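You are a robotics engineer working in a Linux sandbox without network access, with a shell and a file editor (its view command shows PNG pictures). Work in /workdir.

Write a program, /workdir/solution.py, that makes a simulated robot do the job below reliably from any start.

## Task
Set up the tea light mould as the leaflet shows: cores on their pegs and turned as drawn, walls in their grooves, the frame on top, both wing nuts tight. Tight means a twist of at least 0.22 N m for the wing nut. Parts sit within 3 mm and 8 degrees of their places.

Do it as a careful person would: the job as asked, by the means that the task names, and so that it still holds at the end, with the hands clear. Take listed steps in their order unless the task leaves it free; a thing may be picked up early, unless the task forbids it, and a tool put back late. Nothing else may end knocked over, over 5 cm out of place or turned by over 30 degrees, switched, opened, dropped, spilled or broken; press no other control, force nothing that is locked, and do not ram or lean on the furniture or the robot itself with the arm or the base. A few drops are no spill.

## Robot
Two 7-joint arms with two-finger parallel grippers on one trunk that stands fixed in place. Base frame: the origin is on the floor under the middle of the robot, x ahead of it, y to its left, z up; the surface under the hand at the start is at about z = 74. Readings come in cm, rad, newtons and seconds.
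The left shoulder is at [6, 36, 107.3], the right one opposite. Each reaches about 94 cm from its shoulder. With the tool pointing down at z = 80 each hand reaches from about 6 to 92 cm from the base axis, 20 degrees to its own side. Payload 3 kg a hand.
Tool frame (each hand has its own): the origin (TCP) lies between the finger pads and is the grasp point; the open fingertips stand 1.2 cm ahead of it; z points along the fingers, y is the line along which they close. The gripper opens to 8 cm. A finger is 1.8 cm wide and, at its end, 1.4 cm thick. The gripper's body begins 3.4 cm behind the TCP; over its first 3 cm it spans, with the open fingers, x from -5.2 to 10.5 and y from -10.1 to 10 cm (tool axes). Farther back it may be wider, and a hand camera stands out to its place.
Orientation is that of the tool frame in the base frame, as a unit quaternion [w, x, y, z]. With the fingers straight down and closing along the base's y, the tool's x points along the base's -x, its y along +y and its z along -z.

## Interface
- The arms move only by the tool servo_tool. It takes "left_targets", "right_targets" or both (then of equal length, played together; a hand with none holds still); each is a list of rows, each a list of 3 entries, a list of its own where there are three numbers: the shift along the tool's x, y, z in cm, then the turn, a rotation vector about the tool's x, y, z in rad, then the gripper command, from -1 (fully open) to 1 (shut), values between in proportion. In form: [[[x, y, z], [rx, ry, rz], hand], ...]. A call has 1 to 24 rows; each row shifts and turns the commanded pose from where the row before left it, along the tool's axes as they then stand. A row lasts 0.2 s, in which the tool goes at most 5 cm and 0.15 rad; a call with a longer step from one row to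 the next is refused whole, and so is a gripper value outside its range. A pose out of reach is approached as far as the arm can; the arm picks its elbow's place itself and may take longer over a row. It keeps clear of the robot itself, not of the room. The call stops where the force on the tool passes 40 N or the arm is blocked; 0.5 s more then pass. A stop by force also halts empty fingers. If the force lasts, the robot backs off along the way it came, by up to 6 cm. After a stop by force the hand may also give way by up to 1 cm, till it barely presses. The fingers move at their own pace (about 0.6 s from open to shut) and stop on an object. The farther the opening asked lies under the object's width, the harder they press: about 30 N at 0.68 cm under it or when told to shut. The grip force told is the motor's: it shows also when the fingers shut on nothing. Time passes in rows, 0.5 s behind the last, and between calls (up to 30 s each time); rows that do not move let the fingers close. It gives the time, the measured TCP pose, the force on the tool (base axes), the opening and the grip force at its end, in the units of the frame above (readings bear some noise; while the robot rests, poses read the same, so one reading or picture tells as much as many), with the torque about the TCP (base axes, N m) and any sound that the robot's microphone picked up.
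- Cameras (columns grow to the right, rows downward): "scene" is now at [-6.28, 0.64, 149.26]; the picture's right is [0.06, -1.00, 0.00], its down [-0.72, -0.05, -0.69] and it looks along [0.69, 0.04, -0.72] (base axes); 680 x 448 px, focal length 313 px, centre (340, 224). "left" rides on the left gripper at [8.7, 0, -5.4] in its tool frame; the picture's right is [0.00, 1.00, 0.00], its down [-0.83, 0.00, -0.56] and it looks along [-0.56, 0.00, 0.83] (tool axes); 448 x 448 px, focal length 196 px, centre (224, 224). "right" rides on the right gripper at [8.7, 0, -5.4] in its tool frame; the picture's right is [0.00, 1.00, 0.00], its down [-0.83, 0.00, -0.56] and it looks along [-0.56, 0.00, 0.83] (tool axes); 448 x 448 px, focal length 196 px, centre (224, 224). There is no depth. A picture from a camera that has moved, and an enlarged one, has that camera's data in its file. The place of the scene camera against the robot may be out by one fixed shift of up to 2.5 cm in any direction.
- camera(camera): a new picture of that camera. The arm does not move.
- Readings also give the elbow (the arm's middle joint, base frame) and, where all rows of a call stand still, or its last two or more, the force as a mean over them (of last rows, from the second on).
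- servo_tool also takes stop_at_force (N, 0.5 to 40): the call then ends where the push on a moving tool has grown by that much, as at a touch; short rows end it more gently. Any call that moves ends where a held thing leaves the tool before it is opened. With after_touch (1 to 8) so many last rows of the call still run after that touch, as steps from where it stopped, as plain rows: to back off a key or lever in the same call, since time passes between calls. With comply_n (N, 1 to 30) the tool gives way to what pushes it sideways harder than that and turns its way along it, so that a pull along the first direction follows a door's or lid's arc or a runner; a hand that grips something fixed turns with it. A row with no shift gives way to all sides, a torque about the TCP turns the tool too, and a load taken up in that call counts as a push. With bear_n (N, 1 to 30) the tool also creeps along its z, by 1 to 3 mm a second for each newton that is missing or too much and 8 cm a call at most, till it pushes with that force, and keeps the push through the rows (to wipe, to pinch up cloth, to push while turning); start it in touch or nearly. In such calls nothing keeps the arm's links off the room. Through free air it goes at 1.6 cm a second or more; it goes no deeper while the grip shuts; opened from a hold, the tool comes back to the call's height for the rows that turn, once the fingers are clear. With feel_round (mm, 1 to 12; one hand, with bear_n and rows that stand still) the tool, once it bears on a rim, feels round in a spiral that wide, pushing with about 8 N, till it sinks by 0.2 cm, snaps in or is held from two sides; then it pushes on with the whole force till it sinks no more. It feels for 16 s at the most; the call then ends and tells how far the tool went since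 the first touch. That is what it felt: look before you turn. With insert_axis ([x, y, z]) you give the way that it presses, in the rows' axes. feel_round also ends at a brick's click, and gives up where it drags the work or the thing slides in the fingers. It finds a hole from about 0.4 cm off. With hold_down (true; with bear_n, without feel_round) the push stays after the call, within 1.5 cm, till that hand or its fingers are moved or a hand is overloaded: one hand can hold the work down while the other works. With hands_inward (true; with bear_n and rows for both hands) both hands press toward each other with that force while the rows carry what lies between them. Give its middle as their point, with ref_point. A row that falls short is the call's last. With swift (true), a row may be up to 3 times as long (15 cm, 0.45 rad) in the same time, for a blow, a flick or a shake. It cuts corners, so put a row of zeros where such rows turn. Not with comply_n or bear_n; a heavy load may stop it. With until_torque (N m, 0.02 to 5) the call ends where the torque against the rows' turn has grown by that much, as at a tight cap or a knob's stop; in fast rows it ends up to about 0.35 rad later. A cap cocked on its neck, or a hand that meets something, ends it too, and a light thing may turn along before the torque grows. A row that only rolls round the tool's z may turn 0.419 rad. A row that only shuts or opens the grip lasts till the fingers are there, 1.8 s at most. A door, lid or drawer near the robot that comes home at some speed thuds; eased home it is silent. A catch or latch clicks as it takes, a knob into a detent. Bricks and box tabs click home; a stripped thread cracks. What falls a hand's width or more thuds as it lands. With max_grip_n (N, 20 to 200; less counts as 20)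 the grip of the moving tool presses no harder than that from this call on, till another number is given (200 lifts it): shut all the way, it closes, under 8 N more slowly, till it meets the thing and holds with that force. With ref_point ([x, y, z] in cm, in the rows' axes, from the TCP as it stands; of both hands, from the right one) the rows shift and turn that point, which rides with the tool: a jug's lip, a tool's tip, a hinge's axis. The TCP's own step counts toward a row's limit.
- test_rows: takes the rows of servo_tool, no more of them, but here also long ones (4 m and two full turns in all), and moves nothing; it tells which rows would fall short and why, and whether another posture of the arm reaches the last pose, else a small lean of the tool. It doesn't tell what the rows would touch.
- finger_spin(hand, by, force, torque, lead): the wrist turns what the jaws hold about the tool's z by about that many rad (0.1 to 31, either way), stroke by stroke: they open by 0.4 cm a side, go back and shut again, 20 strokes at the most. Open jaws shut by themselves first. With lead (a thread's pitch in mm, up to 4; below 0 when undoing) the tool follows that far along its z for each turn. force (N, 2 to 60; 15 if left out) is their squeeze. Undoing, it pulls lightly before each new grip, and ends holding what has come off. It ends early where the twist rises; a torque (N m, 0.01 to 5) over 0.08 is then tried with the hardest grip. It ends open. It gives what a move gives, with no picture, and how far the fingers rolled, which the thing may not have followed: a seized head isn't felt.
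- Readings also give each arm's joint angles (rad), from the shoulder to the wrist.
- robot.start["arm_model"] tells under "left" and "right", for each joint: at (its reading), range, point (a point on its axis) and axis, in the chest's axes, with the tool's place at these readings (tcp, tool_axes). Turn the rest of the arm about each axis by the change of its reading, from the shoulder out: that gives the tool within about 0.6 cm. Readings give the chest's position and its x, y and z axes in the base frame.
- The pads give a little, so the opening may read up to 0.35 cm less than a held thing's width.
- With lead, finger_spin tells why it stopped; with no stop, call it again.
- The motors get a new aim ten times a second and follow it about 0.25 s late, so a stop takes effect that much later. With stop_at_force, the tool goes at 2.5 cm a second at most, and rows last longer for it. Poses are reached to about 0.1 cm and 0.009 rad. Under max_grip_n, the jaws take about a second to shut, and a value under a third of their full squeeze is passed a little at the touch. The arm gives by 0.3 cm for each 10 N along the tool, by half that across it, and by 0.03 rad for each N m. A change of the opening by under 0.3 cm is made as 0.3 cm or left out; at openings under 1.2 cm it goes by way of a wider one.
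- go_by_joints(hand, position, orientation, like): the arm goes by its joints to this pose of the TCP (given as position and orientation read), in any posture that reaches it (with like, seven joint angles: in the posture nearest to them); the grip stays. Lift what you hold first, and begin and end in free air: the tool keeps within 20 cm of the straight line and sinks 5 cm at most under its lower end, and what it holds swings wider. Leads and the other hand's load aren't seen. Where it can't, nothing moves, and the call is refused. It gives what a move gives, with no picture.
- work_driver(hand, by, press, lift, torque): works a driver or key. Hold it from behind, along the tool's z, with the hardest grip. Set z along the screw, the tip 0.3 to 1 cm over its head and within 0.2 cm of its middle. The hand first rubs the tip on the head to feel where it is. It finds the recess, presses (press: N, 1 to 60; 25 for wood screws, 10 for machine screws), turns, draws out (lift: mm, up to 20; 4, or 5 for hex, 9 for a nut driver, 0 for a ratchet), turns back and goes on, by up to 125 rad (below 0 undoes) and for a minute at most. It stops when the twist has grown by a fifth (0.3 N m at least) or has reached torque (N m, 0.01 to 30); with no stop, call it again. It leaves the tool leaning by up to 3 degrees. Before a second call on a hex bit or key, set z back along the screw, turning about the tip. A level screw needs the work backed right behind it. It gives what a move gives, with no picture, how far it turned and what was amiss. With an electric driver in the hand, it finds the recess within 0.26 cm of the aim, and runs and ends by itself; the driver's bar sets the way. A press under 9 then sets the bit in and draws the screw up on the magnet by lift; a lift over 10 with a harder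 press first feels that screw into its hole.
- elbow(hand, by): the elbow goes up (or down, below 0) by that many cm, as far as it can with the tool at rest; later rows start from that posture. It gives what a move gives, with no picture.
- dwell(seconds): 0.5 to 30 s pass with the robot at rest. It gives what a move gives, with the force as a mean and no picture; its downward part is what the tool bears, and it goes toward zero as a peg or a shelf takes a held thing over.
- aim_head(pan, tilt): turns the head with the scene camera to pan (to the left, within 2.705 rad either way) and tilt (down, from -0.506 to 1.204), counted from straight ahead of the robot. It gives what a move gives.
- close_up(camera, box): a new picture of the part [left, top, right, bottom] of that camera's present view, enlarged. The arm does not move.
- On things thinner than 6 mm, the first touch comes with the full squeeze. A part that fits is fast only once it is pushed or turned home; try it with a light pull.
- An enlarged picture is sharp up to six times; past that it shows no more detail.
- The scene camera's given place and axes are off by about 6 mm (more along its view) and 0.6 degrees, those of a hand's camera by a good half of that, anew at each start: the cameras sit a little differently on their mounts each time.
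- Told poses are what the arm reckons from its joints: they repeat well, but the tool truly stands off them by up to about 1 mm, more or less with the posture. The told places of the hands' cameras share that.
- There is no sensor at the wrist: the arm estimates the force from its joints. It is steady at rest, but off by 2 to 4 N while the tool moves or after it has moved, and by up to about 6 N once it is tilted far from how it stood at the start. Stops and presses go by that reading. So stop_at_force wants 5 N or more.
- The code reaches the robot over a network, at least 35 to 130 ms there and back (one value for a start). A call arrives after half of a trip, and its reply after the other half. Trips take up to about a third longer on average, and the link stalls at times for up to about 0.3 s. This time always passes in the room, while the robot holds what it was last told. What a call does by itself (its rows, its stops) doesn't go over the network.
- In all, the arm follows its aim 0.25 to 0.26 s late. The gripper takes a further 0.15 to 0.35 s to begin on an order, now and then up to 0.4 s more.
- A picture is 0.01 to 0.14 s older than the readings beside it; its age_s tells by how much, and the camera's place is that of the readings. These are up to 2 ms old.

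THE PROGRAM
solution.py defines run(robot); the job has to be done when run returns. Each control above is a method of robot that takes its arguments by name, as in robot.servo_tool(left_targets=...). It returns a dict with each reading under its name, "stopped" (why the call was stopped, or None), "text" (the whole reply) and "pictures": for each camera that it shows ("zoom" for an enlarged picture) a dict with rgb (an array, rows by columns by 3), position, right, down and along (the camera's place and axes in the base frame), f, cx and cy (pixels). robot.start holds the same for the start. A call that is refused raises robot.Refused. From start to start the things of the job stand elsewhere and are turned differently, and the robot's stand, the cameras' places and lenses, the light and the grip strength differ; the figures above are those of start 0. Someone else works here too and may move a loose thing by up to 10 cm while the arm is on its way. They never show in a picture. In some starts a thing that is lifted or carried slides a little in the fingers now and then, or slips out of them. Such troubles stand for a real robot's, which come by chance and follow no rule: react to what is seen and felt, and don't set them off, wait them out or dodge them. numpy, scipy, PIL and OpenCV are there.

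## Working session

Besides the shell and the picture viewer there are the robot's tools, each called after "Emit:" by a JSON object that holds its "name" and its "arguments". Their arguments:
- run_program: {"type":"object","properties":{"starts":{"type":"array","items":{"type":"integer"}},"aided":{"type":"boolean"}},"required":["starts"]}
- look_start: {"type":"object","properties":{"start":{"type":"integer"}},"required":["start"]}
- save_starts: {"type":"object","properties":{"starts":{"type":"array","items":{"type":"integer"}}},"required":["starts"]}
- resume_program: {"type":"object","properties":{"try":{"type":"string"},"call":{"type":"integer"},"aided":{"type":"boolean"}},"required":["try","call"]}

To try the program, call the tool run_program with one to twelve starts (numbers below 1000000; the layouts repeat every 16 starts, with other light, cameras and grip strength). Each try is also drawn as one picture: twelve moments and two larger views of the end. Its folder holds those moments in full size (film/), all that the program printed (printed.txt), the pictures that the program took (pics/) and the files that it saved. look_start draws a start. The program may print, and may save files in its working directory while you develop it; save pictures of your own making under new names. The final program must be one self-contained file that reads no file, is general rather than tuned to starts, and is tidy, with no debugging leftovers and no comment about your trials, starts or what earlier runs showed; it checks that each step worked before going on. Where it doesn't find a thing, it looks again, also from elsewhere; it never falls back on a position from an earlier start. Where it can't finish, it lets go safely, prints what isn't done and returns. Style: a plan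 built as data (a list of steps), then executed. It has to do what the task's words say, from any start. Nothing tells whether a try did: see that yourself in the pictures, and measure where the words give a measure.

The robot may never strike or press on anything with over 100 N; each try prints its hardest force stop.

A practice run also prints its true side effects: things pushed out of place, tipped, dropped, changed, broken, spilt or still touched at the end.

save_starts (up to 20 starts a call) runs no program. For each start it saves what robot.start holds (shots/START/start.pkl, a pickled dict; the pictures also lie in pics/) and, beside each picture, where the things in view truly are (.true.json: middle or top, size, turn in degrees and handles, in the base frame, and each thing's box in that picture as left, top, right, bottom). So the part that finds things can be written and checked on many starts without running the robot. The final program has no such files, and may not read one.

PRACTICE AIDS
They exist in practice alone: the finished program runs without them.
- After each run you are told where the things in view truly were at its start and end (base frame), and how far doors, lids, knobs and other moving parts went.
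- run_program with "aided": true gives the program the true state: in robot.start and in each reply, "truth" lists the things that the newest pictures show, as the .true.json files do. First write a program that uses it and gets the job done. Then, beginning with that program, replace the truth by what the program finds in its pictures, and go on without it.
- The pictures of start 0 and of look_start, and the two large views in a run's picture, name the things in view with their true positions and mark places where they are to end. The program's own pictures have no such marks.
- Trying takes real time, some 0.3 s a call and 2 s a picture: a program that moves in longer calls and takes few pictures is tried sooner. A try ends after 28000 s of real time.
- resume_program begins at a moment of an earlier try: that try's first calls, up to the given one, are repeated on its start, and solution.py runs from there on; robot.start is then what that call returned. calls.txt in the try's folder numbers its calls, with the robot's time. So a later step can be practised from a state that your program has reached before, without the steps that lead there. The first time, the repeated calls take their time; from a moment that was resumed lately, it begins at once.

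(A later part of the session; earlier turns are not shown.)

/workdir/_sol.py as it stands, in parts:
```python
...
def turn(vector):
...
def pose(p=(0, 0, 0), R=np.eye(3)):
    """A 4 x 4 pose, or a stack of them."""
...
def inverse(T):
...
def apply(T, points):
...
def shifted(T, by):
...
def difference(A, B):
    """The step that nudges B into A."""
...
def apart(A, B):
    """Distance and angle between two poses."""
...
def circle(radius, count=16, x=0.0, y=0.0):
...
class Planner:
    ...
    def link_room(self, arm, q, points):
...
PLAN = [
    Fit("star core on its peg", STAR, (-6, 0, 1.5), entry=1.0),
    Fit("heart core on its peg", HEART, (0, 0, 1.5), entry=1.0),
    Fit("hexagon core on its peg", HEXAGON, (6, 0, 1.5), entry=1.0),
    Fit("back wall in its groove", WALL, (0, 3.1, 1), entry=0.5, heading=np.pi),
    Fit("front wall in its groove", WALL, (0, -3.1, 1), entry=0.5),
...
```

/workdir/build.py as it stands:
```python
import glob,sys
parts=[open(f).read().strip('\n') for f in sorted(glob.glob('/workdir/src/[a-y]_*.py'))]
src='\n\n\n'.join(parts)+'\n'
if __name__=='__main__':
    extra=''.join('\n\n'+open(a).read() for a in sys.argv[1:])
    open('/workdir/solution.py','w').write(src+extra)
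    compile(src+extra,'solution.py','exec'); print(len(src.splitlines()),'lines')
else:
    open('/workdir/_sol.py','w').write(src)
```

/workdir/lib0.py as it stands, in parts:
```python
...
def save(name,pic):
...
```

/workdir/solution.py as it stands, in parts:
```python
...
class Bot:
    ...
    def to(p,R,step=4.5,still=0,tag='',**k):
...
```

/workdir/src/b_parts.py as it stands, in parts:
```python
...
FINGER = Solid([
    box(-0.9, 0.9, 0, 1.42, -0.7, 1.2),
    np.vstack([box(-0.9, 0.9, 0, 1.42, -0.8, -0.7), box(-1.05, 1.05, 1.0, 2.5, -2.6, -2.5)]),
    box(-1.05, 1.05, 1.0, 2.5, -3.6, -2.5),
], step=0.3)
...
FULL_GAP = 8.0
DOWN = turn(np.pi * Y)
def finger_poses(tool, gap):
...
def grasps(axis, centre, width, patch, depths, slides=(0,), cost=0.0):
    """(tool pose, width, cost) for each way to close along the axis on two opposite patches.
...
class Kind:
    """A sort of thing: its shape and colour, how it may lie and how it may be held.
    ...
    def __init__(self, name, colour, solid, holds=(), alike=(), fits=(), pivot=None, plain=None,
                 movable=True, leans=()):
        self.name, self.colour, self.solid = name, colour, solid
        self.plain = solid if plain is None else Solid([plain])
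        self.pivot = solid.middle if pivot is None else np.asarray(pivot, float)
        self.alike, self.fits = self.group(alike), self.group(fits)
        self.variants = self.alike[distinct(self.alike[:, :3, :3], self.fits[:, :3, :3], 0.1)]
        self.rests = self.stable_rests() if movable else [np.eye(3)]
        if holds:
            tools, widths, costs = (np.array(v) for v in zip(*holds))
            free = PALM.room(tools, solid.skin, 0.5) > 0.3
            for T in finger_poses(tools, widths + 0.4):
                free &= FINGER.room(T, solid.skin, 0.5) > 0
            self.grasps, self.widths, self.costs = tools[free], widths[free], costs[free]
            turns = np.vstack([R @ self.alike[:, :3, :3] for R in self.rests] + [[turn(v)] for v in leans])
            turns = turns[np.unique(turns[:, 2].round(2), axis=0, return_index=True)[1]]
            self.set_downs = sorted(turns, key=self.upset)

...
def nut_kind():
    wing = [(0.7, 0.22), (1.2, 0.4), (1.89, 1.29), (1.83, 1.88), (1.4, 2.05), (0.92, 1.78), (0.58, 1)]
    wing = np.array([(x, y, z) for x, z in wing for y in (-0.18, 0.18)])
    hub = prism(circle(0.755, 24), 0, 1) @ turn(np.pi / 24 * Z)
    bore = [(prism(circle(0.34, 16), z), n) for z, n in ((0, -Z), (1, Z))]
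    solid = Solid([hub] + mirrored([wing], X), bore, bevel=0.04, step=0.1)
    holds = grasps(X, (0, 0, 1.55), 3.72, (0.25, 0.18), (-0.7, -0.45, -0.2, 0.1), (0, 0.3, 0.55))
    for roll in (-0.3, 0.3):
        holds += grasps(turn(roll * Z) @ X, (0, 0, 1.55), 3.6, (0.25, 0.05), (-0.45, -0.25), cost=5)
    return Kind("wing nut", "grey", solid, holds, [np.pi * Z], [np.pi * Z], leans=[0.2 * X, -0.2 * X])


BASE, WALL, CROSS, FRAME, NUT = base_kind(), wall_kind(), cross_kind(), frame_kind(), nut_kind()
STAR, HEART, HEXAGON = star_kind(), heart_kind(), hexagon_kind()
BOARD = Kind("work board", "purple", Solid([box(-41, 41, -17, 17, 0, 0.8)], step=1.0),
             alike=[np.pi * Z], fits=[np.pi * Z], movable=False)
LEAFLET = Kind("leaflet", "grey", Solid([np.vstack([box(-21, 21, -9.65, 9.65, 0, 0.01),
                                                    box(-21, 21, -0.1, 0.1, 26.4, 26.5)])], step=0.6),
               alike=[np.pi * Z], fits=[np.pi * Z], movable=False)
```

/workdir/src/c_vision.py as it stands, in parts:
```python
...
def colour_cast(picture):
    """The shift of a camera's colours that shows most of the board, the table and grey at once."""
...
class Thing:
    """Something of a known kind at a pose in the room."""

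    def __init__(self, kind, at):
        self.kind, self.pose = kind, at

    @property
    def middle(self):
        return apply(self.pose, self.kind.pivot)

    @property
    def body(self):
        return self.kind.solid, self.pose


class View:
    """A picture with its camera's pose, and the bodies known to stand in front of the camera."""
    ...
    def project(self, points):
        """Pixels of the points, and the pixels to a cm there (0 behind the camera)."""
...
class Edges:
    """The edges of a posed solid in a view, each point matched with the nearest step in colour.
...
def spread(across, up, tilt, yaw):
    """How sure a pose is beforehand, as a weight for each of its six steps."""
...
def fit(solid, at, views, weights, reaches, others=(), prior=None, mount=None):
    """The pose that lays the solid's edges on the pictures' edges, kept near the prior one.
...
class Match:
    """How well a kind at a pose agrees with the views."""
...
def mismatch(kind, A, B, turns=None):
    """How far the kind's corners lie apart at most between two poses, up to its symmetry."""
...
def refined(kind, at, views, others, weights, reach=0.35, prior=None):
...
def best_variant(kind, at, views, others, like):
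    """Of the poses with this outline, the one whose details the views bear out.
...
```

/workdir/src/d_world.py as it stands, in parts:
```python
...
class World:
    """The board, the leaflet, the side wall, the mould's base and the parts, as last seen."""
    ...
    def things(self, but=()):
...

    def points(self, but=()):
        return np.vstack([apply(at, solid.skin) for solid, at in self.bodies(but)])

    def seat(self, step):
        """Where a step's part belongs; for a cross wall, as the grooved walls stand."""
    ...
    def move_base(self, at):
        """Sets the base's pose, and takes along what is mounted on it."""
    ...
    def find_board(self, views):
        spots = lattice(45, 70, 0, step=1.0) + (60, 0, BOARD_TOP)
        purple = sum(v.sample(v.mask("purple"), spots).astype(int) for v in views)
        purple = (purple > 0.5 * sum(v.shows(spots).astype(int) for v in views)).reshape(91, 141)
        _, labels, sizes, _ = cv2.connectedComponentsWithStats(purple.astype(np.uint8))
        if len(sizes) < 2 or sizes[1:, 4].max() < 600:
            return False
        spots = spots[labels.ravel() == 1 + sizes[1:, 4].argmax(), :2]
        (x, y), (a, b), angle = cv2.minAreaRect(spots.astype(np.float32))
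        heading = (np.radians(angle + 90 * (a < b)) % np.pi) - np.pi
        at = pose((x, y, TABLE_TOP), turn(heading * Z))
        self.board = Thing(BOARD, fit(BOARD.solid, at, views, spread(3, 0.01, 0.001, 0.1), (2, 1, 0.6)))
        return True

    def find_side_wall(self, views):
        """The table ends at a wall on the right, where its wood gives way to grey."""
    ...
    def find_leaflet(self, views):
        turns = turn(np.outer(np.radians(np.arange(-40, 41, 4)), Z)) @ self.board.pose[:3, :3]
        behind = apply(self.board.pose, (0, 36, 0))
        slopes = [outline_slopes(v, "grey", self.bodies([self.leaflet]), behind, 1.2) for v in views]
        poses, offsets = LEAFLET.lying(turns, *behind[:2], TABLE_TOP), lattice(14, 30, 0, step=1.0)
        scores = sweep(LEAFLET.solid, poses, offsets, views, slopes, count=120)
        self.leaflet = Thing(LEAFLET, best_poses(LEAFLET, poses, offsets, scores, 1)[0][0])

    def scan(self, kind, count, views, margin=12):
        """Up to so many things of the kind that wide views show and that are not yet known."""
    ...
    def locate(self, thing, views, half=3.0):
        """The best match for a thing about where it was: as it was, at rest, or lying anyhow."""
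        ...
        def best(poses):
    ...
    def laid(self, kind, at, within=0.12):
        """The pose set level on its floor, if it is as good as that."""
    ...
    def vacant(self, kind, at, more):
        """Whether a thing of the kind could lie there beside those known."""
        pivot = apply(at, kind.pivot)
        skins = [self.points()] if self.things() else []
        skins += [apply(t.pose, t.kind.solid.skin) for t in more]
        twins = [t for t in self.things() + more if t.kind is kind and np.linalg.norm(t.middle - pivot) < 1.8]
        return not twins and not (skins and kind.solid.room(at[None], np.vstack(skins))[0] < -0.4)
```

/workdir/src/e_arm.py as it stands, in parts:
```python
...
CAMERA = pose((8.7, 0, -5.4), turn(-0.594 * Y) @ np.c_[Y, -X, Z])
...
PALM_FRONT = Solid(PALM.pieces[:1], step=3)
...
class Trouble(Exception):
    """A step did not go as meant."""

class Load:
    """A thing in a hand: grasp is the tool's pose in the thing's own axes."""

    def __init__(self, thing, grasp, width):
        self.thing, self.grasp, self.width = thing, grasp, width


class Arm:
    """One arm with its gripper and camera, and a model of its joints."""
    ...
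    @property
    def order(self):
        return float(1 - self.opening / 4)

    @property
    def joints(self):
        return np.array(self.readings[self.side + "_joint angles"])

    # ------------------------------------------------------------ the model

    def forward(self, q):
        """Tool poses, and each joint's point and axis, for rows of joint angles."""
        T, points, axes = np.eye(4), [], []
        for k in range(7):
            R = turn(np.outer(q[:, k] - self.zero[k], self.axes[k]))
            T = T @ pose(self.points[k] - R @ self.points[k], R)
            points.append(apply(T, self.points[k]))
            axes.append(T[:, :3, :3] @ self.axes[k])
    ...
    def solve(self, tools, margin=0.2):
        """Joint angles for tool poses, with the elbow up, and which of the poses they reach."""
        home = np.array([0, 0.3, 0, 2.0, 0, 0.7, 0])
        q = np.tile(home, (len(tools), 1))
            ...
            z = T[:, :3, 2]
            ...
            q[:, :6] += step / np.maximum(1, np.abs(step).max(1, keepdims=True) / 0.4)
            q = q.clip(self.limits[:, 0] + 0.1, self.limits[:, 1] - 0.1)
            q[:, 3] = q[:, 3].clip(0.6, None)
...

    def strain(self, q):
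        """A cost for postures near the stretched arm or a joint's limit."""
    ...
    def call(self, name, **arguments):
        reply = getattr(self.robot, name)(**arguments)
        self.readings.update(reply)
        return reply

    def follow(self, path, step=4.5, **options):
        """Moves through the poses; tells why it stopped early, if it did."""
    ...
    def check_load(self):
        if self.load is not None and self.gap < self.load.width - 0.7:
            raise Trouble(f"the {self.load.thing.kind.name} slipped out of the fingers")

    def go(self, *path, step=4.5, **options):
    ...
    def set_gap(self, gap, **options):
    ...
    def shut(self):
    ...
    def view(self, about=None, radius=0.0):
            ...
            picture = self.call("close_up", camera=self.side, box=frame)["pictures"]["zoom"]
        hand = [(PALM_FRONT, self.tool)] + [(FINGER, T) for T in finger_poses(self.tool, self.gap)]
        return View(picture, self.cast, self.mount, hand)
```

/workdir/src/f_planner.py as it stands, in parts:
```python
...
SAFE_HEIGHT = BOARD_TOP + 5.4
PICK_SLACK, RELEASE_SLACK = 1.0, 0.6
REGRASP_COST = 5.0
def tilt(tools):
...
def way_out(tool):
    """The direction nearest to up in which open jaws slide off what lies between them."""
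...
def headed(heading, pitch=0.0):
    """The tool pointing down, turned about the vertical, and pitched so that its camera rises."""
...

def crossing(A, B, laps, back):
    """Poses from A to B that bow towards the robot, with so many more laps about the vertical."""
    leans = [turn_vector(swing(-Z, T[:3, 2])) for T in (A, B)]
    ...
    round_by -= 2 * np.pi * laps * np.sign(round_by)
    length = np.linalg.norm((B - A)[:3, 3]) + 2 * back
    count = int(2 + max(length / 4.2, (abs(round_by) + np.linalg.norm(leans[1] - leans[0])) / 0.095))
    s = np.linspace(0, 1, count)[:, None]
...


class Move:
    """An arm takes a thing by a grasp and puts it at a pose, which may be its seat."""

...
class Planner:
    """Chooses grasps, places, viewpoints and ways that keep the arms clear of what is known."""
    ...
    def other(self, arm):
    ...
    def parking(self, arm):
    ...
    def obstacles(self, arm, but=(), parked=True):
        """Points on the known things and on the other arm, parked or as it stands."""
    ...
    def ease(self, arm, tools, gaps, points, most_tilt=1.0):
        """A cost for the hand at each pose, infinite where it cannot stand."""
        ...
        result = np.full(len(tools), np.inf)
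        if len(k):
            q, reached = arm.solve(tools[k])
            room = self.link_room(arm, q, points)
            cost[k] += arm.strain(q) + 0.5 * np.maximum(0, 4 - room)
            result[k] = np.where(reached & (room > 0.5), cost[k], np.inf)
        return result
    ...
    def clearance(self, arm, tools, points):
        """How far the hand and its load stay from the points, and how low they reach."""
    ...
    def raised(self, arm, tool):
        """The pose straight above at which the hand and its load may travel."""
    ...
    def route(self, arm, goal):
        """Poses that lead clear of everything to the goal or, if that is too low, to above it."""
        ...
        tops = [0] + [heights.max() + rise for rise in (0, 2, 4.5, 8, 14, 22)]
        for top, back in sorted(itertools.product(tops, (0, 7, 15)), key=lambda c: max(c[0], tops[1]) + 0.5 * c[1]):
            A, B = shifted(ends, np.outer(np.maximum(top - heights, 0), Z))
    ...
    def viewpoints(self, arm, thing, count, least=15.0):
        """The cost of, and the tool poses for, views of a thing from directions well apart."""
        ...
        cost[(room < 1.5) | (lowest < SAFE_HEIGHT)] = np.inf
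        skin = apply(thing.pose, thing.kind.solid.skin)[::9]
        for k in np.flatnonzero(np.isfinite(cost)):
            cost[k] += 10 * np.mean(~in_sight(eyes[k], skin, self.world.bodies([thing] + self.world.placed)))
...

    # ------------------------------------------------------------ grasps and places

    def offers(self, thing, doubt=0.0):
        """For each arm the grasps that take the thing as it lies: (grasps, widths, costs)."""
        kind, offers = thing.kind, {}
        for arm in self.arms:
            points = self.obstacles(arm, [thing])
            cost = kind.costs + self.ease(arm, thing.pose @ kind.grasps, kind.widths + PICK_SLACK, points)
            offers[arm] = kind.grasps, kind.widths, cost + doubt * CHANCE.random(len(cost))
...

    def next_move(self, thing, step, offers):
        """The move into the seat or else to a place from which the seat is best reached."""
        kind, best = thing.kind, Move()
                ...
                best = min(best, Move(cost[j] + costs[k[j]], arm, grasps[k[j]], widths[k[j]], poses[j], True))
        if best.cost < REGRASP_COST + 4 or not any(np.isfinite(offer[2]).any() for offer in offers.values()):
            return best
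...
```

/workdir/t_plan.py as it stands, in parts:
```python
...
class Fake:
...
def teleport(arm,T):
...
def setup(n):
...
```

```bash
cd /workdir && cat > sub.py <<'E'
def sub(f,a,b,n=1):
    f='/workdir/src/'+f if '/' not in f else f
    s=open(f).read(); assert s.count(a)>=1,(f,a); assert n==0 or s.count(a)==1,('many',f,a); open(f,'w').write(s.replace(a,b))
E
python3 - <<'E'
from sub import sub
sub('f_planner.py','''def crossing(A, B, laps, back):
    """Poses from A to B that bow towards the robot, with so many more laps about the vertical."""''','''def crossing(A, B, laps, back):
    """Poses from A to B that bow back towards the robot, turning the short or the long way round."""''')
sub('f_planner.py','+ 2 * back\n','+ 2 * abs(back)\n')
sub('f_planner.py','''itertools.product(tops, (0, 7, 15)), key=lambda c: max(c[0], tops[1]) + 0.5 * c[1]):''','''itertools.product(tops, (0, 7, -7, 15, -15)),
                                key=lambda c: max(c[0], tops[1]) + 0.5 * abs(c[1])):''')
sub('f_planner.py','''            cost[k] += arm.strain(q) + 0.5 * np.maximum(0, 4 - room)
''','''            reached &= arm.solve(shifted(tools[k], 5 * Z))[1]
            cost[k] += arm.strain(q) + 0.5 * np.maximum(0, 4 - room)
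''')
sub('f_planner.py','''    def next_move(self, thing, step, offers):
        """The move into the seat or else to a place from which the seat is best reached."""''','''    def next_move(self, thing, step, offers, aside=False):
        """The move into the seat or else to a place from which the seat is best reached."""''')
sub('f_planner.py','''            if len(k):
                cost, poses = self.seatings''','''            if len(k) and not aside:
                cost, poses = self.seatings''')
sub('f_planner.py','''        if best.cost < REGRASP_COST + 4 or not any(np.isfinite(offer[2]).any() for offer in offers.values()):''','''        if best.cost < REGRASP_COST + 4 or least_cost(offers) == np.inf:''')
sub('f_planner.py','''class Move:''','''def least_cost(offers):
    return min(costs.min() for _, _, costs in offers.values())


class Move:''')
sub('f_planner.py','''    def offers(self, thing, doubt=0.0):''','''    def offers(self, thing, doubt=0.0, gone=(), come=()):''')
sub('f_planner.py','''"""For each arm the grasps that take the thing as it lies: (grasps, widths, costs)."""''','''"""For each arm (grasps, widths, costs) to take the thing, with some others gone or come."""''')
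sub('f_planner.py','''            points = self.obstacles(arm, [thing])
            cost = kind.costs''','''            points = np.vstack([self.obstacles(arm, [thing, *gone])] + [t.skin for t in come])
            cost = kind.costs''')
sub('f_planner.py','''        skin = apply(thing.pose, thing.kind.solid.skin)[::9]
''','''        skin = thing.skin[::9]
''')
sub('e_arm.py','''q = q.clip(self.limits[:, 0] + 0.1, self.limits[:, 1] - 0.1)''','''q = q.clip(self.limits[:, 0] + 0.06, self.limits[:, 1] - 0.06)''')
sub('c_vision.py','''        self.kind, self.pose = kind, at

''','''        self.kind, self.pose = kind, at
        self.socket_seen = len(kind.variants) <= 2 or kind is WALL

''')
sub('c_vision.py','''    @property
    def body(self):''','''    @property
    def skin(self):
        return apply(self.pose, self.kind.solid.skin)

    @property
    def body(self):''')
sub('d_world.py','''np.vstack([apply(at, solid.skin) for solid, at in self.bodies(but)])''','''np.vstack([t.skin for t in self.things(but)])''')
sub('d_world.py','''        skins = [self.points()] if self.things() else []
        skins += [apply(t.pose, t.kind.solid.skin) for t in more]
''','''        points = np.vstack([t.skin for t in self.things() + more])
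''')
sub('d_world.py','''not (skins and kind.solid.room(at[None], np.vstack(skins))[0] < -0.4)''','''kind.solid.room(at[None], points)[0] > -0.4''')
sub('d_world.py','''        self.board = Thing(BOARD, fit(BOARD.solid, at, views, spread(3, 0.01, 0.001, 0.1), (2, 1, 0.6)))
''','''        self.board = Thing(BOARD, fit(BOARD.solid, at, views, spread(3, 0.01, 0.001, 0.1), (2, 1, 0.6)))
        self.leaflet = Thing(LEAFLET, self.board.pose @ pose(36 * Y))
''')
sub('d_world.py','''        behind = apply(self.board.pose, (0, 36, 0))
''','''        behind = apply(self.board.pose, 36 * Y)
''')
sub('b_parts.py','''    return Kind("wing nut"''','''    holds += grasps(Z, (0, 0, 0.88), 1.76, (0.45, 0.3), (-0.3, -0.1, 0.1), cost=6)
    return Kind("wing nut"''')
sub('b_parts.py','''finger_poses(tools, widths + 0.4):''','''finger_poses(tools, widths + 0.5):''')
sub('e_arm.py','''        hand = [(PALM_FRONT, self.tool)] + [(FINGER, T) for T in finger_poses(self.tool, self.gap)]
        return View(picture, self.cast, self.mount, hand)''','''        return View(picture, self.cast, self.mount, self.bodies)''')
sub('e_arm.py','''    # ------------------------------------------------------------ the model
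''','''    @property
    def bodies(self):
        return [(PALM_FRONT, self.tool)] + [(FINGER, T) for T in finger_poses(self.tool, self.gap)]

    # ------------------------------------------------------------ the model
''')
sub('e_arm.py','''        self.readings.update(reply)
''','''        self.readings.update(reply)
        if self.load is not None:
            self.load.thing.pose = self.tool @ inverse(self.load.grasp)
''')
sub('e_arm.py','''        if self.load is not None and self.gap < self.load.width - 0.7:
            raise Trouble(f"the {self.load.thing.kind.name} slipped out of the fingers")''','''        if self.load is not None and self.gap < self.load.width - 0.7:
            thing, self.load = self.load.thing, None
            raise Lost(thing, "slipped out of the fingers")''')
sub('e_arm.py','''class Load:''','''class Lost(Trouble):
    """A thing is not where it was thought to be."""

    def __init__(self, thing, how="is not where it was"):
        super().__init__(f"the {thing.kind.name} {how}")
        self.thing = thing


class Load:''')
E
cat > src/g_job.py <<'E'
# ---------------------------------------------------------------- the work

STOCK = [(STAR, 1), (HEART, 1), (HEXAGON, 1), (CROSS, 4), (FRAME, 1), (WALL, 2), (NUT, 2)]
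SEEN = 0.45
ON_BOARD = spread(1, 0.03, 0.003, 0.3)


class Job:
    """The robot's skills for this job, and what it knows of the room."""

    def __init__(self, robot):
        readings = dict(robot.start)
        self.robot, self.world = robot, World()
        self.arms = [Arm(robot, side, readings) for side in ("left", "right")]
        self.planner = Planner(self.world, self.arms)
        self.fitted, self.surveys, self.doubt = {}, 0, 0.0

    # ------------------------------------------------------------ going about

    def park(self, arm):
        rest = self.planner.parking(arm)
        if apart(arm.aim, rest)[0] > 2:
            arm.go(*self.planner.route(arm, rest))

    def travel(self, arm, goal):
        self.park(self.planner.other(arm))
        arm.go(*self.planner.route(arm, goal))

    def let_go(self, arm):
        """Opens the fingers a little and draws them up and away."""
        width, arm.load = max(arm.gap, arm.load.width if arm.load else 0), None
        arm.set_gap(width + RELEASE_SLACK)
        arm.go(shifted(arm.aim, 2.5 * way_out(arm.aim)), step=1.0)
        arm.go(self.planner.raised(arm, arm.aim))

    # ------------------------------------------------------------ finding things

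    def find_board(self):
        for arm in self.arms:
            arm.go(pose((42, 38 * arm.sign, 110), DOWN))
        pan, down = self.robot.start["head pan, tilt"]
        for more_pan, more_down in ((0, 0), (0.4, 0), (-0.4, 0), (0, 0.3), (0, -0.3)):
            if more_pan or more_down:
                self.robot.aim_head(pan=pan + more_pan, tilt=down + more_down)
            picture = self.robot.camera(camera="scene")["pictures"]["scene"]
            scene = View(picture, colour_cast(picture))
            if self.world.find_board([scene]):
                return scene
        raise Trouble("the work board is not in sight")

    def overview(self):
        """Wide views of the whole board by each arm, from other places each time."""
        ahead, aside, heading = [(-2, 0, 0), (5, 5, 0.5), (-9, -5, -0.5)][self.surveys % 3]
        self.surveys += 1
        views = {}
        for arm in self.arms:
            R, views[arm] = headed(heading * arm.sign, 0.35), []
            arm.opening = FULL_GAP
            for y in (10 + aside, 32 + aside):
                eye = self.world.board.middle * (1, 1, 0) + (ahead, arm.sign * y, 112)
                eye[1] = max(eye[1], self.world.wall_y + 22)
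                self.travel(arm, pose(eye - R @ CAMERA[:3, 3], R))
                views[arm].append(arm.view())
        return views

    def find_base(self, views):
        world, base = self.world, self.world.base
        if base is None or Match(BASE, base.pose, views, world.placed_bodies()).score < SEEN:
            world.base, placed, world.placed = None, world.placed, []
            found = world.scan(BASE, 1, views, margin=0)
            world.base, world.placed = base or (found + [None])[0], placed
            if found:
                world.move_base(best_variant(BASE, found[0].pose, views, (), world.base.pose).pose)
        if world.base is None:
            raise Trouble("the mould's base is not in sight")

    def find_parts(self, views):
        """Lists the loose parts anew; one that is found where it was keeps what is known of it."""
        world = self.world
        before, world.loose = world.loose, []
        for kind, count in STOCK:
            count -= sum(t.kind is kind for t in world.placed)
            old = [t for t in before if t.kind is kind]
            found = world.scan(kind, count, views, 12 if self.surveys < 3 else 25) if count else []
            found = [next((t for t in old if mismatch(kind, t.pose, new.pose) < 1.3), new) for new in found]
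            world.loose += (found + [t for t in old if t not in found])[:count]

    def calibrate(self, arm):
        """Finds how the hand's camera sits on its mount, from the base seen from all sides."""
        base, views = self.world.base, []
        for tool in self.planner.viewpoints(arm, base, 4)[1]:
            self.travel(arm, tool)
            views += [arm.view(apply(base.pose, x * X), 10) for x in (-6.5, 6.5)]
        others = self.world.bodies([base])
        at, mount = fit(BASE.plain, base.pose, views, ON_BOARD, (1.2, 0.8, 0.5), others, mount=arm.mount)
        at = best_variant(BASE, at, views, others, base.pose).pose
        at, mount = fit(BASE.solid, at, views, ON_BOARD, (0.35, 0.25, 0.17, 0.12, 0.08, 0.08), others,
                        self.world.laid(BASE, at, np.inf), mount)
        if Match(BASE, at, views, others).score < SEEN:
            raise Lost(base)
        base.pose, arm.mount = at, mount

    def take_stock(self):
        world = self.world
        scene = self.find_board()
        views = self.overview()
        wide = sum(views.values(), [])
        world.find_board(wide)
        world.find_side_wall(views[self.arms[1]])
        self.find_base(wide)
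        world.find_leaflet(wide + [scene])
        self.find_parts(wide)
        for arm in self.arms[::-1]:
            self.calibrate(arm)
            for view in views[arm]:
                view.pose = view.told @ arm.mount
        world.find_board(wide)
        world.find_leaflet(wide + [scene])
        world.loose = []
        self.find_parts(wide)

    def survey(self):
        views = sum(self.overview().values(), [])
        loose, self.world.loose = self.world.loose, []
        self.find_base(views)
        self.world.loose = loose
        self.find_parts(views)

    def views_of(self, thing, count, radius, arms=None):
        choices = [(arm, *self.planner.viewpoints(arm, thing, count)) for arm in arms or self.arms]
        arm, _, tools = min(choices, key=lambda c: c[1] + 1.5 * (c[0].aim[2, 3] > 105))
        if not tools:
            raise Trouble(f"no camera gets near the {thing.kind.name}")
        arm.opening, views = FULL_GAP, []
        for tool in tools:
            self.travel(arm, tool)
            views.append(arm.view(thing.middle, radius))
        return views

    def examine(self, thing):
        """Finds a loose thing's exact pose from two sides."""
        world, kind = self.world, thing.kind
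        for _ in range(2):
            views = self.views_of(thing, 2, kind.solid.radius + 2.5)
            match = world.locate(thing, views)
            moved = np.linalg.norm(apply(match.pose, kind.pivot) - thing.middle)
            if match.score > 0.7 * SEEN:
                thing.pose = world.laid(kind, match.pose)
            if match.score > SEEN and moved < 2:
                return
        world.loose.remove(thing)
        raise Lost(thing)

    # ------------------------------------------------------------ handling

    def pick(self, thing, move):
        arm, kind = move.arm, thing.kind
        arm.opening = min(move.width + PICK_SLACK, FULL_GAP)
        tool = thing.pose @ move.grasp
        self.travel(arm, shifted(tool, 4 * way_out(tool)))
        view = arm.view(thing.middle, kind.solid.radius + 1.5)
        match = tracked(kind, thing.pose, [view], self.world.bodies([thing]), spread(0.1, 0.01, 0.003, 0.03), tries=0)
        if match.score < 0.7 * SEEN or mismatch(kind, match.pose, thing.pose) > 0.5:
            raise Lost(thing)
        thing.pose = match.pose
        tool = thing.pose @ move.grasp
        arm.go(shifted(tool, 3.5 * way_out(tool)), stop_at_force=12)
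        if arm.follow([tool], step=0.5, stop_at_force=7) and apart(arm.tool, tool)[0] > 0.3:
            raise Trouble(f"the fingers met something above the {kind.name}")
        arm.shut()
        if not -0.45 < arm.gap - move.width < 0.3:
            self.let_go(arm)
            raise Lost(thing, "was not between the fingers as meant")
        arm.load = Load(thing, move.grasp, arm.gap)
        arm.go(shifted(arm.aim, 1.5 * way_out(arm.aim)), step=0.75)
        arm.go(self.planner.raised(arm, arm.aim), step=2.0)

    def gauge(self, arm, views):
        """Measures how the held thing sits in the fingers."""
        thing, R = arm.load.thing, np.kron(np.eye(2), arm.tool[:3, :3])
        weights = R @ np.diag(1 / np.array([0.15, 0.04, 0.15, 0.01, 0.05, 0.01]) ** 2) @ R.T
        match = tracked(thing.kind, thing.pose, views, (), weights, enough=0.55)
        if match.edges < 0.3:
            raise Trouble(f"the {thing.kind.name} sits askew in the fingers")
        thing.pose, arm.load.grasp = match.pose, inverse(match.pose) @ arm.tool

    def load_view(self, arm):
        thing = arm.load.thing
        return arm.view(thing.middle, min(thing.kind.solid.radius + 1, 11))

    def read_socket(self, arm):
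        """Shows a core's underside to the other hand's camera, to see how its square socket is turned."""
        planner, viewer, load = self.planner, self.planner.other(arm), arm.load
        for show, look in planner.showings(arm):
            self.travel(arm, show)
            viewer.opening = FULL_GAP
            viewer.go(*planner.route(viewer, look))
            views, core = [viewer.view(load.thing.middle, 3.2)], load.thing
            at = tracked(core.kind, core.pose, views, arm.bodies, spread(0.3, 0.3, 0.05, 0.05)).pose
            match = best_variant(core.kind, at, views, arm.bodies, at)
            self.park(viewer)
            if match.marks > 0.5:
                load.grasp, core.socket_seen = inverse(match.pose) @ at @ load.grasp, True
                core.pose = arm.tool @ inverse(load.grasp)
                return
        raise Trouble(f"the socket of the {load.thing.kind.name} cannot be made out")

    def set_down(self, arm, at):
        thing = arm.load.thing
        self.travel(arm, at @ arm.load.grasp)
        self.gauge(arm, [self.load_view(arm)])
        tool = at @ arm.load.grasp
        arm.go(shifted(tool, 0.8 * Z), step=1.5, stop_at_force=10)
        arm.follow([shifted(tool, -0.15 * Z)], step=0.15, stop_at_force=5)
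        self.let_go(arm)
        thing.pose = self.world.laid(thing.kind, at, np.inf)

    def sight(self, arm, step):
        """Measures the held part and its seat in the same pictures."""
        world, base, thing = self.world, self.world.base, arm.load.thing
        views = [self.load_view(arm), arm.view(world.seat(step)[:3, 3], 13)]
        self.gauge(arm, views[:1])
        match = tracked(BASE, base.pose, views, world.bodies([base]), ON_BOARD, enough=0.5, tries=6)
        if match.score < 0.7 * SEEN:
            raise Lost(base)
        world.move_base(match.pose)
        for wall in [t for t in world.placed if t.kind is WALL and thing.kind is CROSS]:
            wall.pose = refined(WALL, wall.pose, views, world.bodies([wall]), spread(0.05, 0.01, 0.01, 0.005), 0.17).pose

    def insert(self, arm, step, at):
        """Lowers the held part into its seat, feeling for the way in where it catches."""
        world, thing = self.world, arm.load.thing
        turned = inverse(world.seat(step)) @ at

        def tool(height, aside=np.zeros(3)):
            return shifted(world.seat(step) @ turned, height * Z + aside) @ arm.load.grasp

        self.travel(arm, tool(step.entry + 1.5))
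        self.sight(arm, step)
        mouth = step.entry - turned_lift(world.seat(step), at)
        arm.go(tool(mouth + 1.5), step=1.5, stop_at_force=12)
        arm.go(tool(mouth + 0.6), step=0.5, stop_at_force=8)
        self.sight(arm, step)
        for aside in np.vstack([[(0, 0)], circle(0.1, 6), circle(0.2, 10)]):
            aside = np.r_[aside, 0]
            arm.go(tool(mouth + 0.4, aside))
            arm.follow([tool(mouth - 0.5, aside)], step=0.1, stop_at_force=6) or arm.follow(
                [tool(-0.3, aside)], step=0.25, stop_at_force=8)
            left = (arm.tool - tool(0))[2, 3]
            note("insert", aside, "left %.2f" % left, arm.readings[arm.side + "_force"])
            if left < 0.22:
                return
            arm.go(shifted(arm.aim, max(0.2, mouth + 0.4 - left) * Z), step=0.5)
        raise Trouble(f"the {thing.kind.name} does not go into its place")

    def shift(self, thing, step, aside=False):
        """Takes a loose part and puts it into its seat or, failing that, down at a better place."""
        planner = self.planner
        self.examine(thing)
        move = planner.next_move(thing, step, planner.offers(thing, self.doubt), aside)
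        if move.arm is None:
            raise Trouble(f"the {thing.kind.name} cannot be taken as it lies")
        arm = move.arm
        self.pick(thing, move)
        self.gauge(arm, [self.load_view(arm)])
        if not thing.socket_seen and not aside:
            self.read_socket(arm)
        move = planner.next_move(thing, step, arm.holding(), aside)
        if move.arm is None:
            raise Trouble(f"there is no place for the {thing.kind.name}")
        if move.home:
            self.insert(arm, step, move.to)
            self.world.loose.remove(thing)
            self.world.placed.append(thing)
            self.fitted[step] = thing
            self.let_go(arm)
        else:
            self.set_down(arm, move.to)


def turned_lift(seat, at):
    return 0.0
E
python3 - <<'E'
from sub import sub
sub('d_world.py','''    def points(self, but=()):''','''    def placed_bodies(self):
        return [t.body for t in self.placed]

    def points(self, but=()):''')
sub('e_arm.py','''    # ------------------------------------------------------------ the model
''','''    def holding(self):
        """The present grasp, as the one offer to move the load."""
        return {self: (self.load.grasp[None], np.array([self.load.width]), np.zeros(1))}

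    # ------------------------------------------------------------ the model
''')
# a move carries the shortfall separately
sub('f_planner.py','''    # ------------------------------------------------------------ grasps and places
''','''    def showings(self, arm):
        """Pairs of tool poses in which the other hand's camera sees the underside of the load."""
        viewer, pairs = self.other(arm), []
        lean = turn(-arm.sign * 1.0 * X) @ turn(np.outer(np.arange(12) * np.pi / 6, Z))
        R = turn(arm.sign * np.outer((0.6, 0.75, 0.9), X)) @ headed(arm.sign * np.pi / 2)
        for x, y, z in itertools.product((44, 51, 58), (0, 10), (87, 90, 94, 100)):
            spot = np.array([x, arm.sign * y, z])
            shows = pose(spot, lean) @ arm.load.grasp
            points = self.obstacles(arm)
            cost = self.ease(arm, shows, arm.gap, points, 1.6) - 3 * shows[:, 2, 0]
            room, lowest = self.clearance(arm, shows, points)
            cost[(room < 1.9) | (lowest < SAFE_HEIGHT)] = np.inf
            show = shows[cost.argmin()]
            looks = pose(spot - R @ (20 * CAMERA[:3, 2] + CAMERA[:3, 3]), R)
            points = np.vstack([self.world.points(), arm.skin(show, arm.solve(show[None])[0][0])])
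            price = self.ease(viewer, looks, FULL_GAP, points, 1.6) - 4 * tilt(looks)
            room, lowest = self.clearance(viewer, looks, points)
            price[(room < 1.9) | (lowest < SAFE_HEIGHT)] = np.inf
            pairs.append((cost.min() + price.min() + 0.3 * z, show, looks[price.argmin()]))
        return [pair[1:] for pair in sorted(pairs, key=lambda p: p[0])[:3] if np.isfinite(pair[0])]

    # ------------------------------------------------------------ grasps and places
''')
sub('g_job.py','''        turned = inverse(world.seat(step)) @ at

        def tool(height, aside=np.zeros(3)):
            return shifted(world.seat(step) @ turned, height * Z + aside) @ arm.load.grasp

        self.travel(arm, tool(step.entry + 1.5))
        self.sight(arm, step)
        mouth = step.entry - turned_lift(world.seat(step), at)
''','''        seat, pivot = world.seat(step), step.kind.pivot
        turned, mouth = inverse(seat) @ at, step.entry - (apply(at, pivot) - apply(seat, pivot))[2]

        def tool(height, aside=np.zeros(3)):
            return shifted(world.seat(step) @ turned, height * Z + aside) @ arm.load.grasp

        self.travel(arm, tool(mouth + 1.5))
        self.sight(arm, step)
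''')
sub('g_job.py','''

def turned_lift(seat, at):
    return 0.0
''','')
E
cat > dev.py <<'E'
import time as _time, pickle as _pickle, traceback as _tb
from PIL import Image as _Image
np.set_printoptions(precision=2, suppress=True, linewidth=200)
_T0 = _time.time(); _N = [0]; _JOB = []
def note(*a): print('%4.0f' % (_time.time() - _T0), *a, flush=True)
def _overlay(name, kind, at, views, others):
    ims = []
    for v in views[:4]:
        im = v.rgb.astype(np.uint8).copy()
        e = Edges(v, kind.solid, at, 0.1, others); uv = v.project(e.p)[0]
        for (a, b), s in zip(uv, e.support): cv2.circle(im, (int(a * 16), int(b * 16)), 14, (0, 255, 0) if s > .5 else (255, 0, 0), -1, cv2.LINE_AA, 4)
        ims.append(cv2.resize(im, (448, 448)))
    _N[0] += 1; f = 'o%03d_%s_%s.jpg' % (_N[0], name, kind.name.split()[0]); _Image.fromarray(np.hstack(ims)).save(f, quality=88); return f
def _slim(views):
    import copy
    out = []
    for v in views:
        v = copy.copy(v); v.blurs = {}; v.rgb = v.rgb.astype(np.uint8); v.shade = v.shade.astype(np.uint8); v.bodies = [('FINGER' if s is FINGER else 'PALM_FRONT', T) for s, T in v.bodies]; out.append(v.__dict__)
    return out
def _wstate(W):
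    d = lambda t: t and (t.kind.name, t.pose, t.socket_seen)
    return dict(board=d(W.board), leaflet=d(W.leaflet), base=d(W.base), wall_y=W.wall_y, loose=[d(t) for t in W.loose], placed=[d(t) for t in W.placed])
def _keep(f, **k):
    _pickle.dump(dict(k, world=_wstate(_JOB[0].world)), open(f[:-4] + '.pkl', 'wb'))
_tracked = tracked
def tracked(kind, at, views, others, weights, **k):
    m = _tracked(kind, at, views, others, weights, **k)
    f = _overlay('tr', kind, m.pose, views, others); d = difference(m.pose @ pose(kind.pivot), at @ pose(kind.pivot))
    if m.score < 0.6: _keep(f, kind=kind.name, at=at, views=_slim(views), weights=weights)
    note('   ', f[:-4], 'e%.2f c%.2f' % (m.edges, m.colour), d[:3], np.degrees(d[3:]).round(1)); return m
_locate = World.locate
def _loc(self, thing, views, **k):
    m = _locate(self, thing, views, **k); kind = thing.kind
    f = _overlay('loc', kind, m.pose, views, self.bodies([thing])); p = apply(m.pose, kind.pivot)
    _keep(f, kind=kind.name, at=thing.pose, views=_slim(views))
    note('   ', f[:-4], 'e%.2f c%.2f' % (m.edges, m.colour), p, 'moved', p - thing.middle, 'up', m.pose[2, :3], 'off level %.2f' % mismatch(kind, m.pose, self.laid(kind, m.pose, np.inf))); return m
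World.locate = _loc
_nm = Planner.next_move
def _next(self, thing, step, offers, *a):
    m = _nm(self, thing, step, offers, *a)
    if m.arm: note('  move', thing.kind.name, m.arm.side, 'cost %.1f w%.2f tilt %.0f>%.0f' % (m.cost, m.width, np.degrees(tilt(thing.pose @ m.grasp)), np.degrees(tilt(m.to @ m.grasp))), 'home' if m.home else m.to[:3, 3], 'grasp', m.grasp[:3, 3])
    return m
Planner.next_move = _next
def _wrap(cls, name, after):
    f = getattr(cls, name)
    def g(self, *a, **k):
        r = f(self, *a, **k); after(self, r, *a); return r
    setattr(cls, name, g)
_wrap(Job, '__init__', lambda j, r, *a: _JOB.append(j))
_wrap(Job, 'calibrate', lambda j, r, arm: note('mount', arm.side, difference(arm.mount, np.eye(4)) * [1, 1, 1, 57, 57, 57], 'base', j.world.base.pose[:3, 3], 'yaw %.2f' % np.degrees(np.arctan2(*j.world.base.pose[1::-1, 0]))))
_wrap(Job, 'find_parts', lambda j, r, *a: note('parts', ' '.join('%s(%.1f,%.1f)' % (t.kind.name[:4], *t.middle[:2]) for t in j.world.loose)))
_wrap(Arm, 'shut', lambda a, r: note('  gap %.2f' % a.gap, a.readings[a.side + '_grasp_force'], a.readings[a.side + '_force']))
_call = Arm.call
def _c(self, name, **k):
    r = _call(self, name, **k)
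    if r.get('stopped') and 'as much as was asked' not in r['stopped']: note('  STOP', name, r['stopped'][:90])
    for line in r.get('text', '').splitlines():
        if any(w in line.lower() for w in ('sound', 'heard', 'thud', 'click', 'crack')): note('  SOUND', line[:120])
    return r
Arm.call = _c
E
cat > dev_run.py <<'E'
def run(robot):
    job = Job(robot)
    try:
        job.take_stock()
        for step in PLAN[:STEPS]:
            note('STEP', step.words)
            for _ in range(3):
                thing = min([t for t in job.world.loose if t.kind is step.kind], key=lambda t: np.linalg.norm(t.middle - job.world.base.middle))
                job.shift(thing, step)
                if step in job.fitted: break
    except Exception:
        note(_tb.format_exc()[-700:])
STEPS = 4
E
python3 build.py dev.py dev_run.py && cat > /tmp/d.py <<'E'
import sys; sys.path.insert(0,'/workdir')
from t_plan import *
np.set_printoptions(precision=2,suppress=True,linewidth=200)
for n in (5,6):
  W,P,arms=setup(n)
  for a in arms:
    th=[t for t in W.loose if t.kind is STAR][0]; a.load=Load(th,STAR.grasps[np.argmin(STAR.costs+tilt(STAR.grasps))],3.2); t0=time.time()
    for s,l in P.showings(a): print(a.side,s[:3,3],s[:3,0],l[:3,3],tilt(l),a.solve(s[None])[0],P.other(a).solve(l[None])[0],time.time()-t0)
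    a.load=None
E
python3 /tmp/d.py
```

```text
1751 lines
import 1.9 {'star core': (4700, 7, 293), 'heart core': (1828, 5, 517), 'hexagon core': (3120, 8, 290), 'grooved wall': (528, 4, 542), 'cross wall': (2364, 6, 324), 'clamp frame': (304, 4, 922), 'wing nut': (1244, 12, 374)}
left [50.86  1.35 87.85] [-0.1  -0.54  0.84] [ 51.   -10.3   91.99] 0.9000000000000002 [[0.09 0.38 0.42 2.27 1.59 0.71 0.52]] [[ 0.09  0.16  0.25  2.4   1.37  0.82 -2.37]] 1.5577118396759033
left [50.86 11.35 87.85] [-0.1  -0.54  0.84] [51.   -0.3  91.99] 0.9000000000000002 [[-0.    0.29  0.28  2.39  1.47  0.88  0.48]] [[ 0.15  0.27  0.4   2.27  1.46  0.65 -2.3 ]] 1.5744280815124512
left [57.86  1.35 87.85] [-0.1  -0.54  0.84] [ 58.   -10.3   91.99] 0.9000000000000002 [[-0.03  0.54  0.5   2.07  1.38  0.68  0.66]] [[-0.02  0.32  0.32  2.19  1.23  0.82 -2.27]] 1.5915658473968506
right [51.14 -1.35 87.85] [0.1  0.54 0.84] [51.   10.3  91.99] 0.9000000000000002 [[0.08 0.39 0.42 2.26 1.58 0.71 0.73]] [[ 0.09  0.16  0.25  2.4   1.37  0.82 -2.37]] 1.5757803916931152
right [ 51.14 -11.35  87.85] [0.1  0.54 0.84] [51.    0.3  91.99] 0.9000000000000002 [[-0.01  0.29  0.29  2.38  1.46  0.88  0.69]] [[ 0.15  0.27  0.41  2.27  1.46  0.65 -2.3 ]] 1.5925853252410889
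right [58.14 -1.35 87.85] [0.1  0.54 0.84] [58.   10.3  91.99] 0.9000000000000002 [[-0.03  0.54  0.5   2.06  1.37  0.68  0.87]] [[-0.02  0.32  0.32  2.19  1.23  0.82 -2.27]] 1.6092355251312256
left [50.86  1.35 87.85] [-0.1  -0.54  0.84] [ 51.   -10.3   91.99] 0.9000000000000002 [[0.09 0.38 0.42 2.27 1.59 0.71 0.52]] [[ 0.09  0.16  0.25  2.4   1.37  0.82 -2.37]] 1.6829757690429688
left [50.86 11.35 87.85] [-0.1  -0.54  0.84] [51.   -0.3  91.99] 0.9000000000000002 [[-0.    0.29  0.28  2.39  1.47  0.88  0.48]] [[ 0.15  0.27  0.4   2.27  1.46  0.65 -2.3 ]] 1.7007532119750977
left [57.86  1.35 87.85] [-0.1  -0.54  0.84] [ 58.   -10.3   91.99] 0.9000000000000002 [[-0.03  0.54  0.5   2.07  1.38  0.68  0.66]] [[-0.02  0.32  0.32  2.19  1.23  0.82 -2.27]] 1.719191551208496
right [51.14 -1.35 87.85] [0.1  0.54 0.84] [51.   10.3  91.99] 0.9000000000000002 [[0.08 0.39 0.42 2.26 1.58 0.71 0.73]] [[ 0.09  0.16  0.25  2.4   1.37  0.82 -2.37]] 1.6051013469696045
right [ 51.14 -11.35  87.85] [0.1  0.54 0.84] [51.    0.3  91.99] 0.9000000000000002 [[-0.01  0.29  0.29  2.38  1.46  0.88  0.69]] [[ 0.15  0.27  0.41  2.27  1.46  0.65 -2.3 ]] 1.621788740158081
right [58.14 -1.35 87.85] [0.1  0.54 0.84] [58.   10.3  91.99] 0.9000000000000002 [[-0.03  0.54  0.5   2.06  1.37  0.68  0.87]] [[-0.02  0.32  0.32  2.19  1.23  0.82 -2.27]] 1.6380577087402344
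```

Emit:
{"name": "run_program", "arguments": {"starts": [5], "aided": true}}

```text
start 5: the program ran to its end; ended at 5 s after 4 calls; force stops 0; side effects: none; picture: runs/017_start5/film.png
truly, at the start (base frame, cm): mould base middle [65.6, 0.0, 78.8], turned -90.0 degrees; star core middle [77.1, -7.8, 76.1], turned -111.0 degrees; heart core middle [74.6, 8.0, 76.1], turned 1.0 degrees; hexagon core middle [69.0, -37.9, 76.1], turned 145.0 degrees; grooved wall middle [66.0, 39.1, 77.0], turned -32.0 degrees; grooved wall middle [53.7, -31.9, 77.0], turned 87.0 degrees; cross wall middle [69.1, 21.9, 76.8], turned -108.0 degrees; cross wall middle [56.1, 21.0, 76.8], turned 119.0 degrees; cross wall middle [76.0, -19.9, 76.8], turned -46.0 degrees; cross wall middle [64.3, -27.7, 76.8], turned 27.0 degrees; clamp frame middle [53.8, 0.0, 75.3], turned -90.0 degrees; wing nut middle [48.6, 22.0, 75.5], turned -52.0 degrees; wing nut middle [69.5, -28.3, 75.5], turned -117.0 degrees; work board middle [65.6, 0.0, 74.4], turned -90.0 degrees
truly, at the end (base frame, cm): mould base middle [65.6, 0.0, 78.8], turned -90.0 degrees; star core middle [77.1, -7.8, 76.1], turned -111.0 degrees; heart core middle [74.6, 8.0, 76.1], turned 1.0 degrees; hexagon core middle [69.0, -37.9, 76.1], turned 145.0 degrees; grooved wall middle [66.0, 39.1, 77.0], turned -32.0 degrees; grooved wall middle [53.7, -31.9, 77.0], turned 87.0 degrees; cross wall middle [69.1, 21.9, 76.8], turned -108.0 degrees; cross wall middle [56.1, 21.0, 76.8], turned 119.0 degrees; cross wall middle [76.0, -19.9, 76.8], turned -46.0 degrees; cross wall middle [64.3, -27.7, 76.8], turned 27.0 degrees; clamp frame middle [53.8, 0.0, 75.3], turned -90.0 degrees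; wing nut middle [48.6, 22.0, 75.5], turned -52.0 degrees; wing nut middle [69.5, -28.3, 75.5], turned -117.0 degrees
   4 Traceback (most recent call last):
  File "solution.py", line 1819, in run
    job.take_stock()
    ~~~~~~~~~~~~~~^^
  File "solution.py", line 1538, in take_stock
    views = self.overview()
  File "solution.py", line 1494, in overview
    self.travel(arm, pose(eye - R @ CAMERA[:3, 3], R))
    ~~~~~~~~~~~^^^^^^^^^^^^^^^^^^^^^^^^^^^^^^^^^^^^^^^
  File "solution.py", line 1459, in travel
    arm.go(*self.planner.route(arm, goal))
            ~~~~~~~~~~~~~~~~~~^^^^^^^^^^^
  File "solution.py", line 1265, in route
    raise Trouble(f"no clear way for the {arm.side} arm")
<run_path>.Trouble: no clear way for the left arm
```

```bash
cd /workdir && cat runs/017_start5/calls.txt | cut -c1-200; ls runs/017_start5/pics; cat > /tmp/d.py <<'E'
import sys; sys.path.insert(0,'/workdir')
from t_plan import *
from dv import load
np.set_printoptions(precision=2,suppress=True,linewidth=200)
r=Fake(5); j=Job(r); P=j.planner
import glob
p=load(sorted(glob.glob('runs/017_start5/pics/*scene.png'))[-1][:-4]); print(j.world.find_board([View(p,colour_cast(p))]), j.world.board.pose)
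a,b=j.arms; teleport(a,pose((42,38,110),DOWN)); teleport(b,P.parking(b))
R=headed(0,.35); eye=j.world.board.middle*(1,1,0)+(-2,10,112); goal=pose(eye-R@CAMERA[:3,3],R)
path=crossing(a.aim,goal,0,0); print(path[:,:3,3], a.solve(path)); pts=P.obstacles(a,parked=False)
print(P.clearance(a,path,pts),P.link_room(a,a.solve(path)[0],pts))
E
python3 /tmp/d.py
```

```text
1 2.4 s servo_tool
2 3.6 s servo_tool
3 3.8 s camera
4 4.9 s servo_tool
000_left.json
000_left.png
000_right.json
000_right.png
000_scene.json
000_scene.png
003_scene.json
003_scene.png
import 1.7 {'star core': (4700, 7, 293), 'heart core': (1828, 5, 517), 'hexagon core': (3120, 8, 290), 'grooved wall': (528, 4, 542), 'cross wall': (2364, 6, 324), 'clamp frame': (304, 4, 922), 'wing nut': (1244, 12, 374)}
True [[-0.    1.   -0.   66.48]
 [-1.   -0.    0.   -3.4 ]
 [ 0.    0.    1.   74.  ]
 [ 0.    0.    0.    1.  ]]
[[ 42.    38.   110.  ]
 [ 44.62  35.15 109.45]
 [ 47.24  32.29 108.9 ]
 [ 49.86  29.44 108.35]
 [ 52.47  26.58 107.8 ]
 [ 55.09  23.73 107.25]
 [ 57.71  20.87 106.7 ]
 [ 60.33  18.02 106.15]
 [ 62.95  15.16 105.6 ]
 [ 65.57  12.31 105.05]
 [ 68.19   9.45 104.49]
 [ 70.8    6.6  103.94]] (array([[-0.03, -0.61, -0.02,  2.58, -0.01,  1.17, -0.05],
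       [ 0.01, -0.5 ,  0.01,  2.5 ,  0.  ,  1.17,  0.02],
       [ 0.05, -0.38,  0.03,  2.41,  0.02,  1.18,  0.07],
       [ 0.08, -0.27,  0.06,  2.31,  0.03,  1.19,  0.12],
       [ 0.1 , -0.15,  0.09,  2.2 ,  0.04,  1.22,  0.17],
       [ 0.12, -0.03,  0.11,  2.08,  0.04,  1.25,  0.21],
       [ 0.13,  0.09,  0.14,  1.94,  0.04,  1.3 ,  0.26],
       [ 0.15,  0.21,  0.16,  1.79,  0.04,  1.36,  0.3 ],
       [ 0.18,  0.34,  0.17,  1.61,  0.03,  1.43,  0.34],
       [ 0.22,  0.49,  0.17,  1.4 ,  0.02,  1.52,  0.37],
       [ 0.26,  0.67,  0.17,  1.13,  0.02,  1.64,  0.41],
       [ 0.33,  0.99,  0.15,  0.6 ,  0.02,  1.89,  0.44]]), array([ True,  True,  True,  True,  True,  True,  True,  True,  True,  True,  True, False]))
(array([2., 2., 2., 2., 2., 2., 2., 2., 2., 2., 2., 2.]), array([108.8 , 108.22, 107.64, 107.07, 106.49, 105.92, 105.35, 104.78, 104.21, 103.64, 103.07, 102.51])) [48.4  48.12 47.82 47.49 47.13 46.75 46.34 45.9  45.42 44.92 44.39 36.93]
```

```bash
cd /workdir && python3 - <<'E'
from sub import sub
sub('g_job.py','''                self.travel(arm, pose(eye - R @ CAMERA[:3, 3], R))
''','''                tools = pose(eye - R @ CAMERA[:3, 3] - np.outer(np.arange(0, 21, 2), X), R)
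                q, reached = arm.solve(tools)
                self.travel(arm, tools[np.argmax(reached & (q[:, 3] > 1.1))])
''')
E
python3 build.py dev.py dev_run.py
```

```text
1753 lines
```

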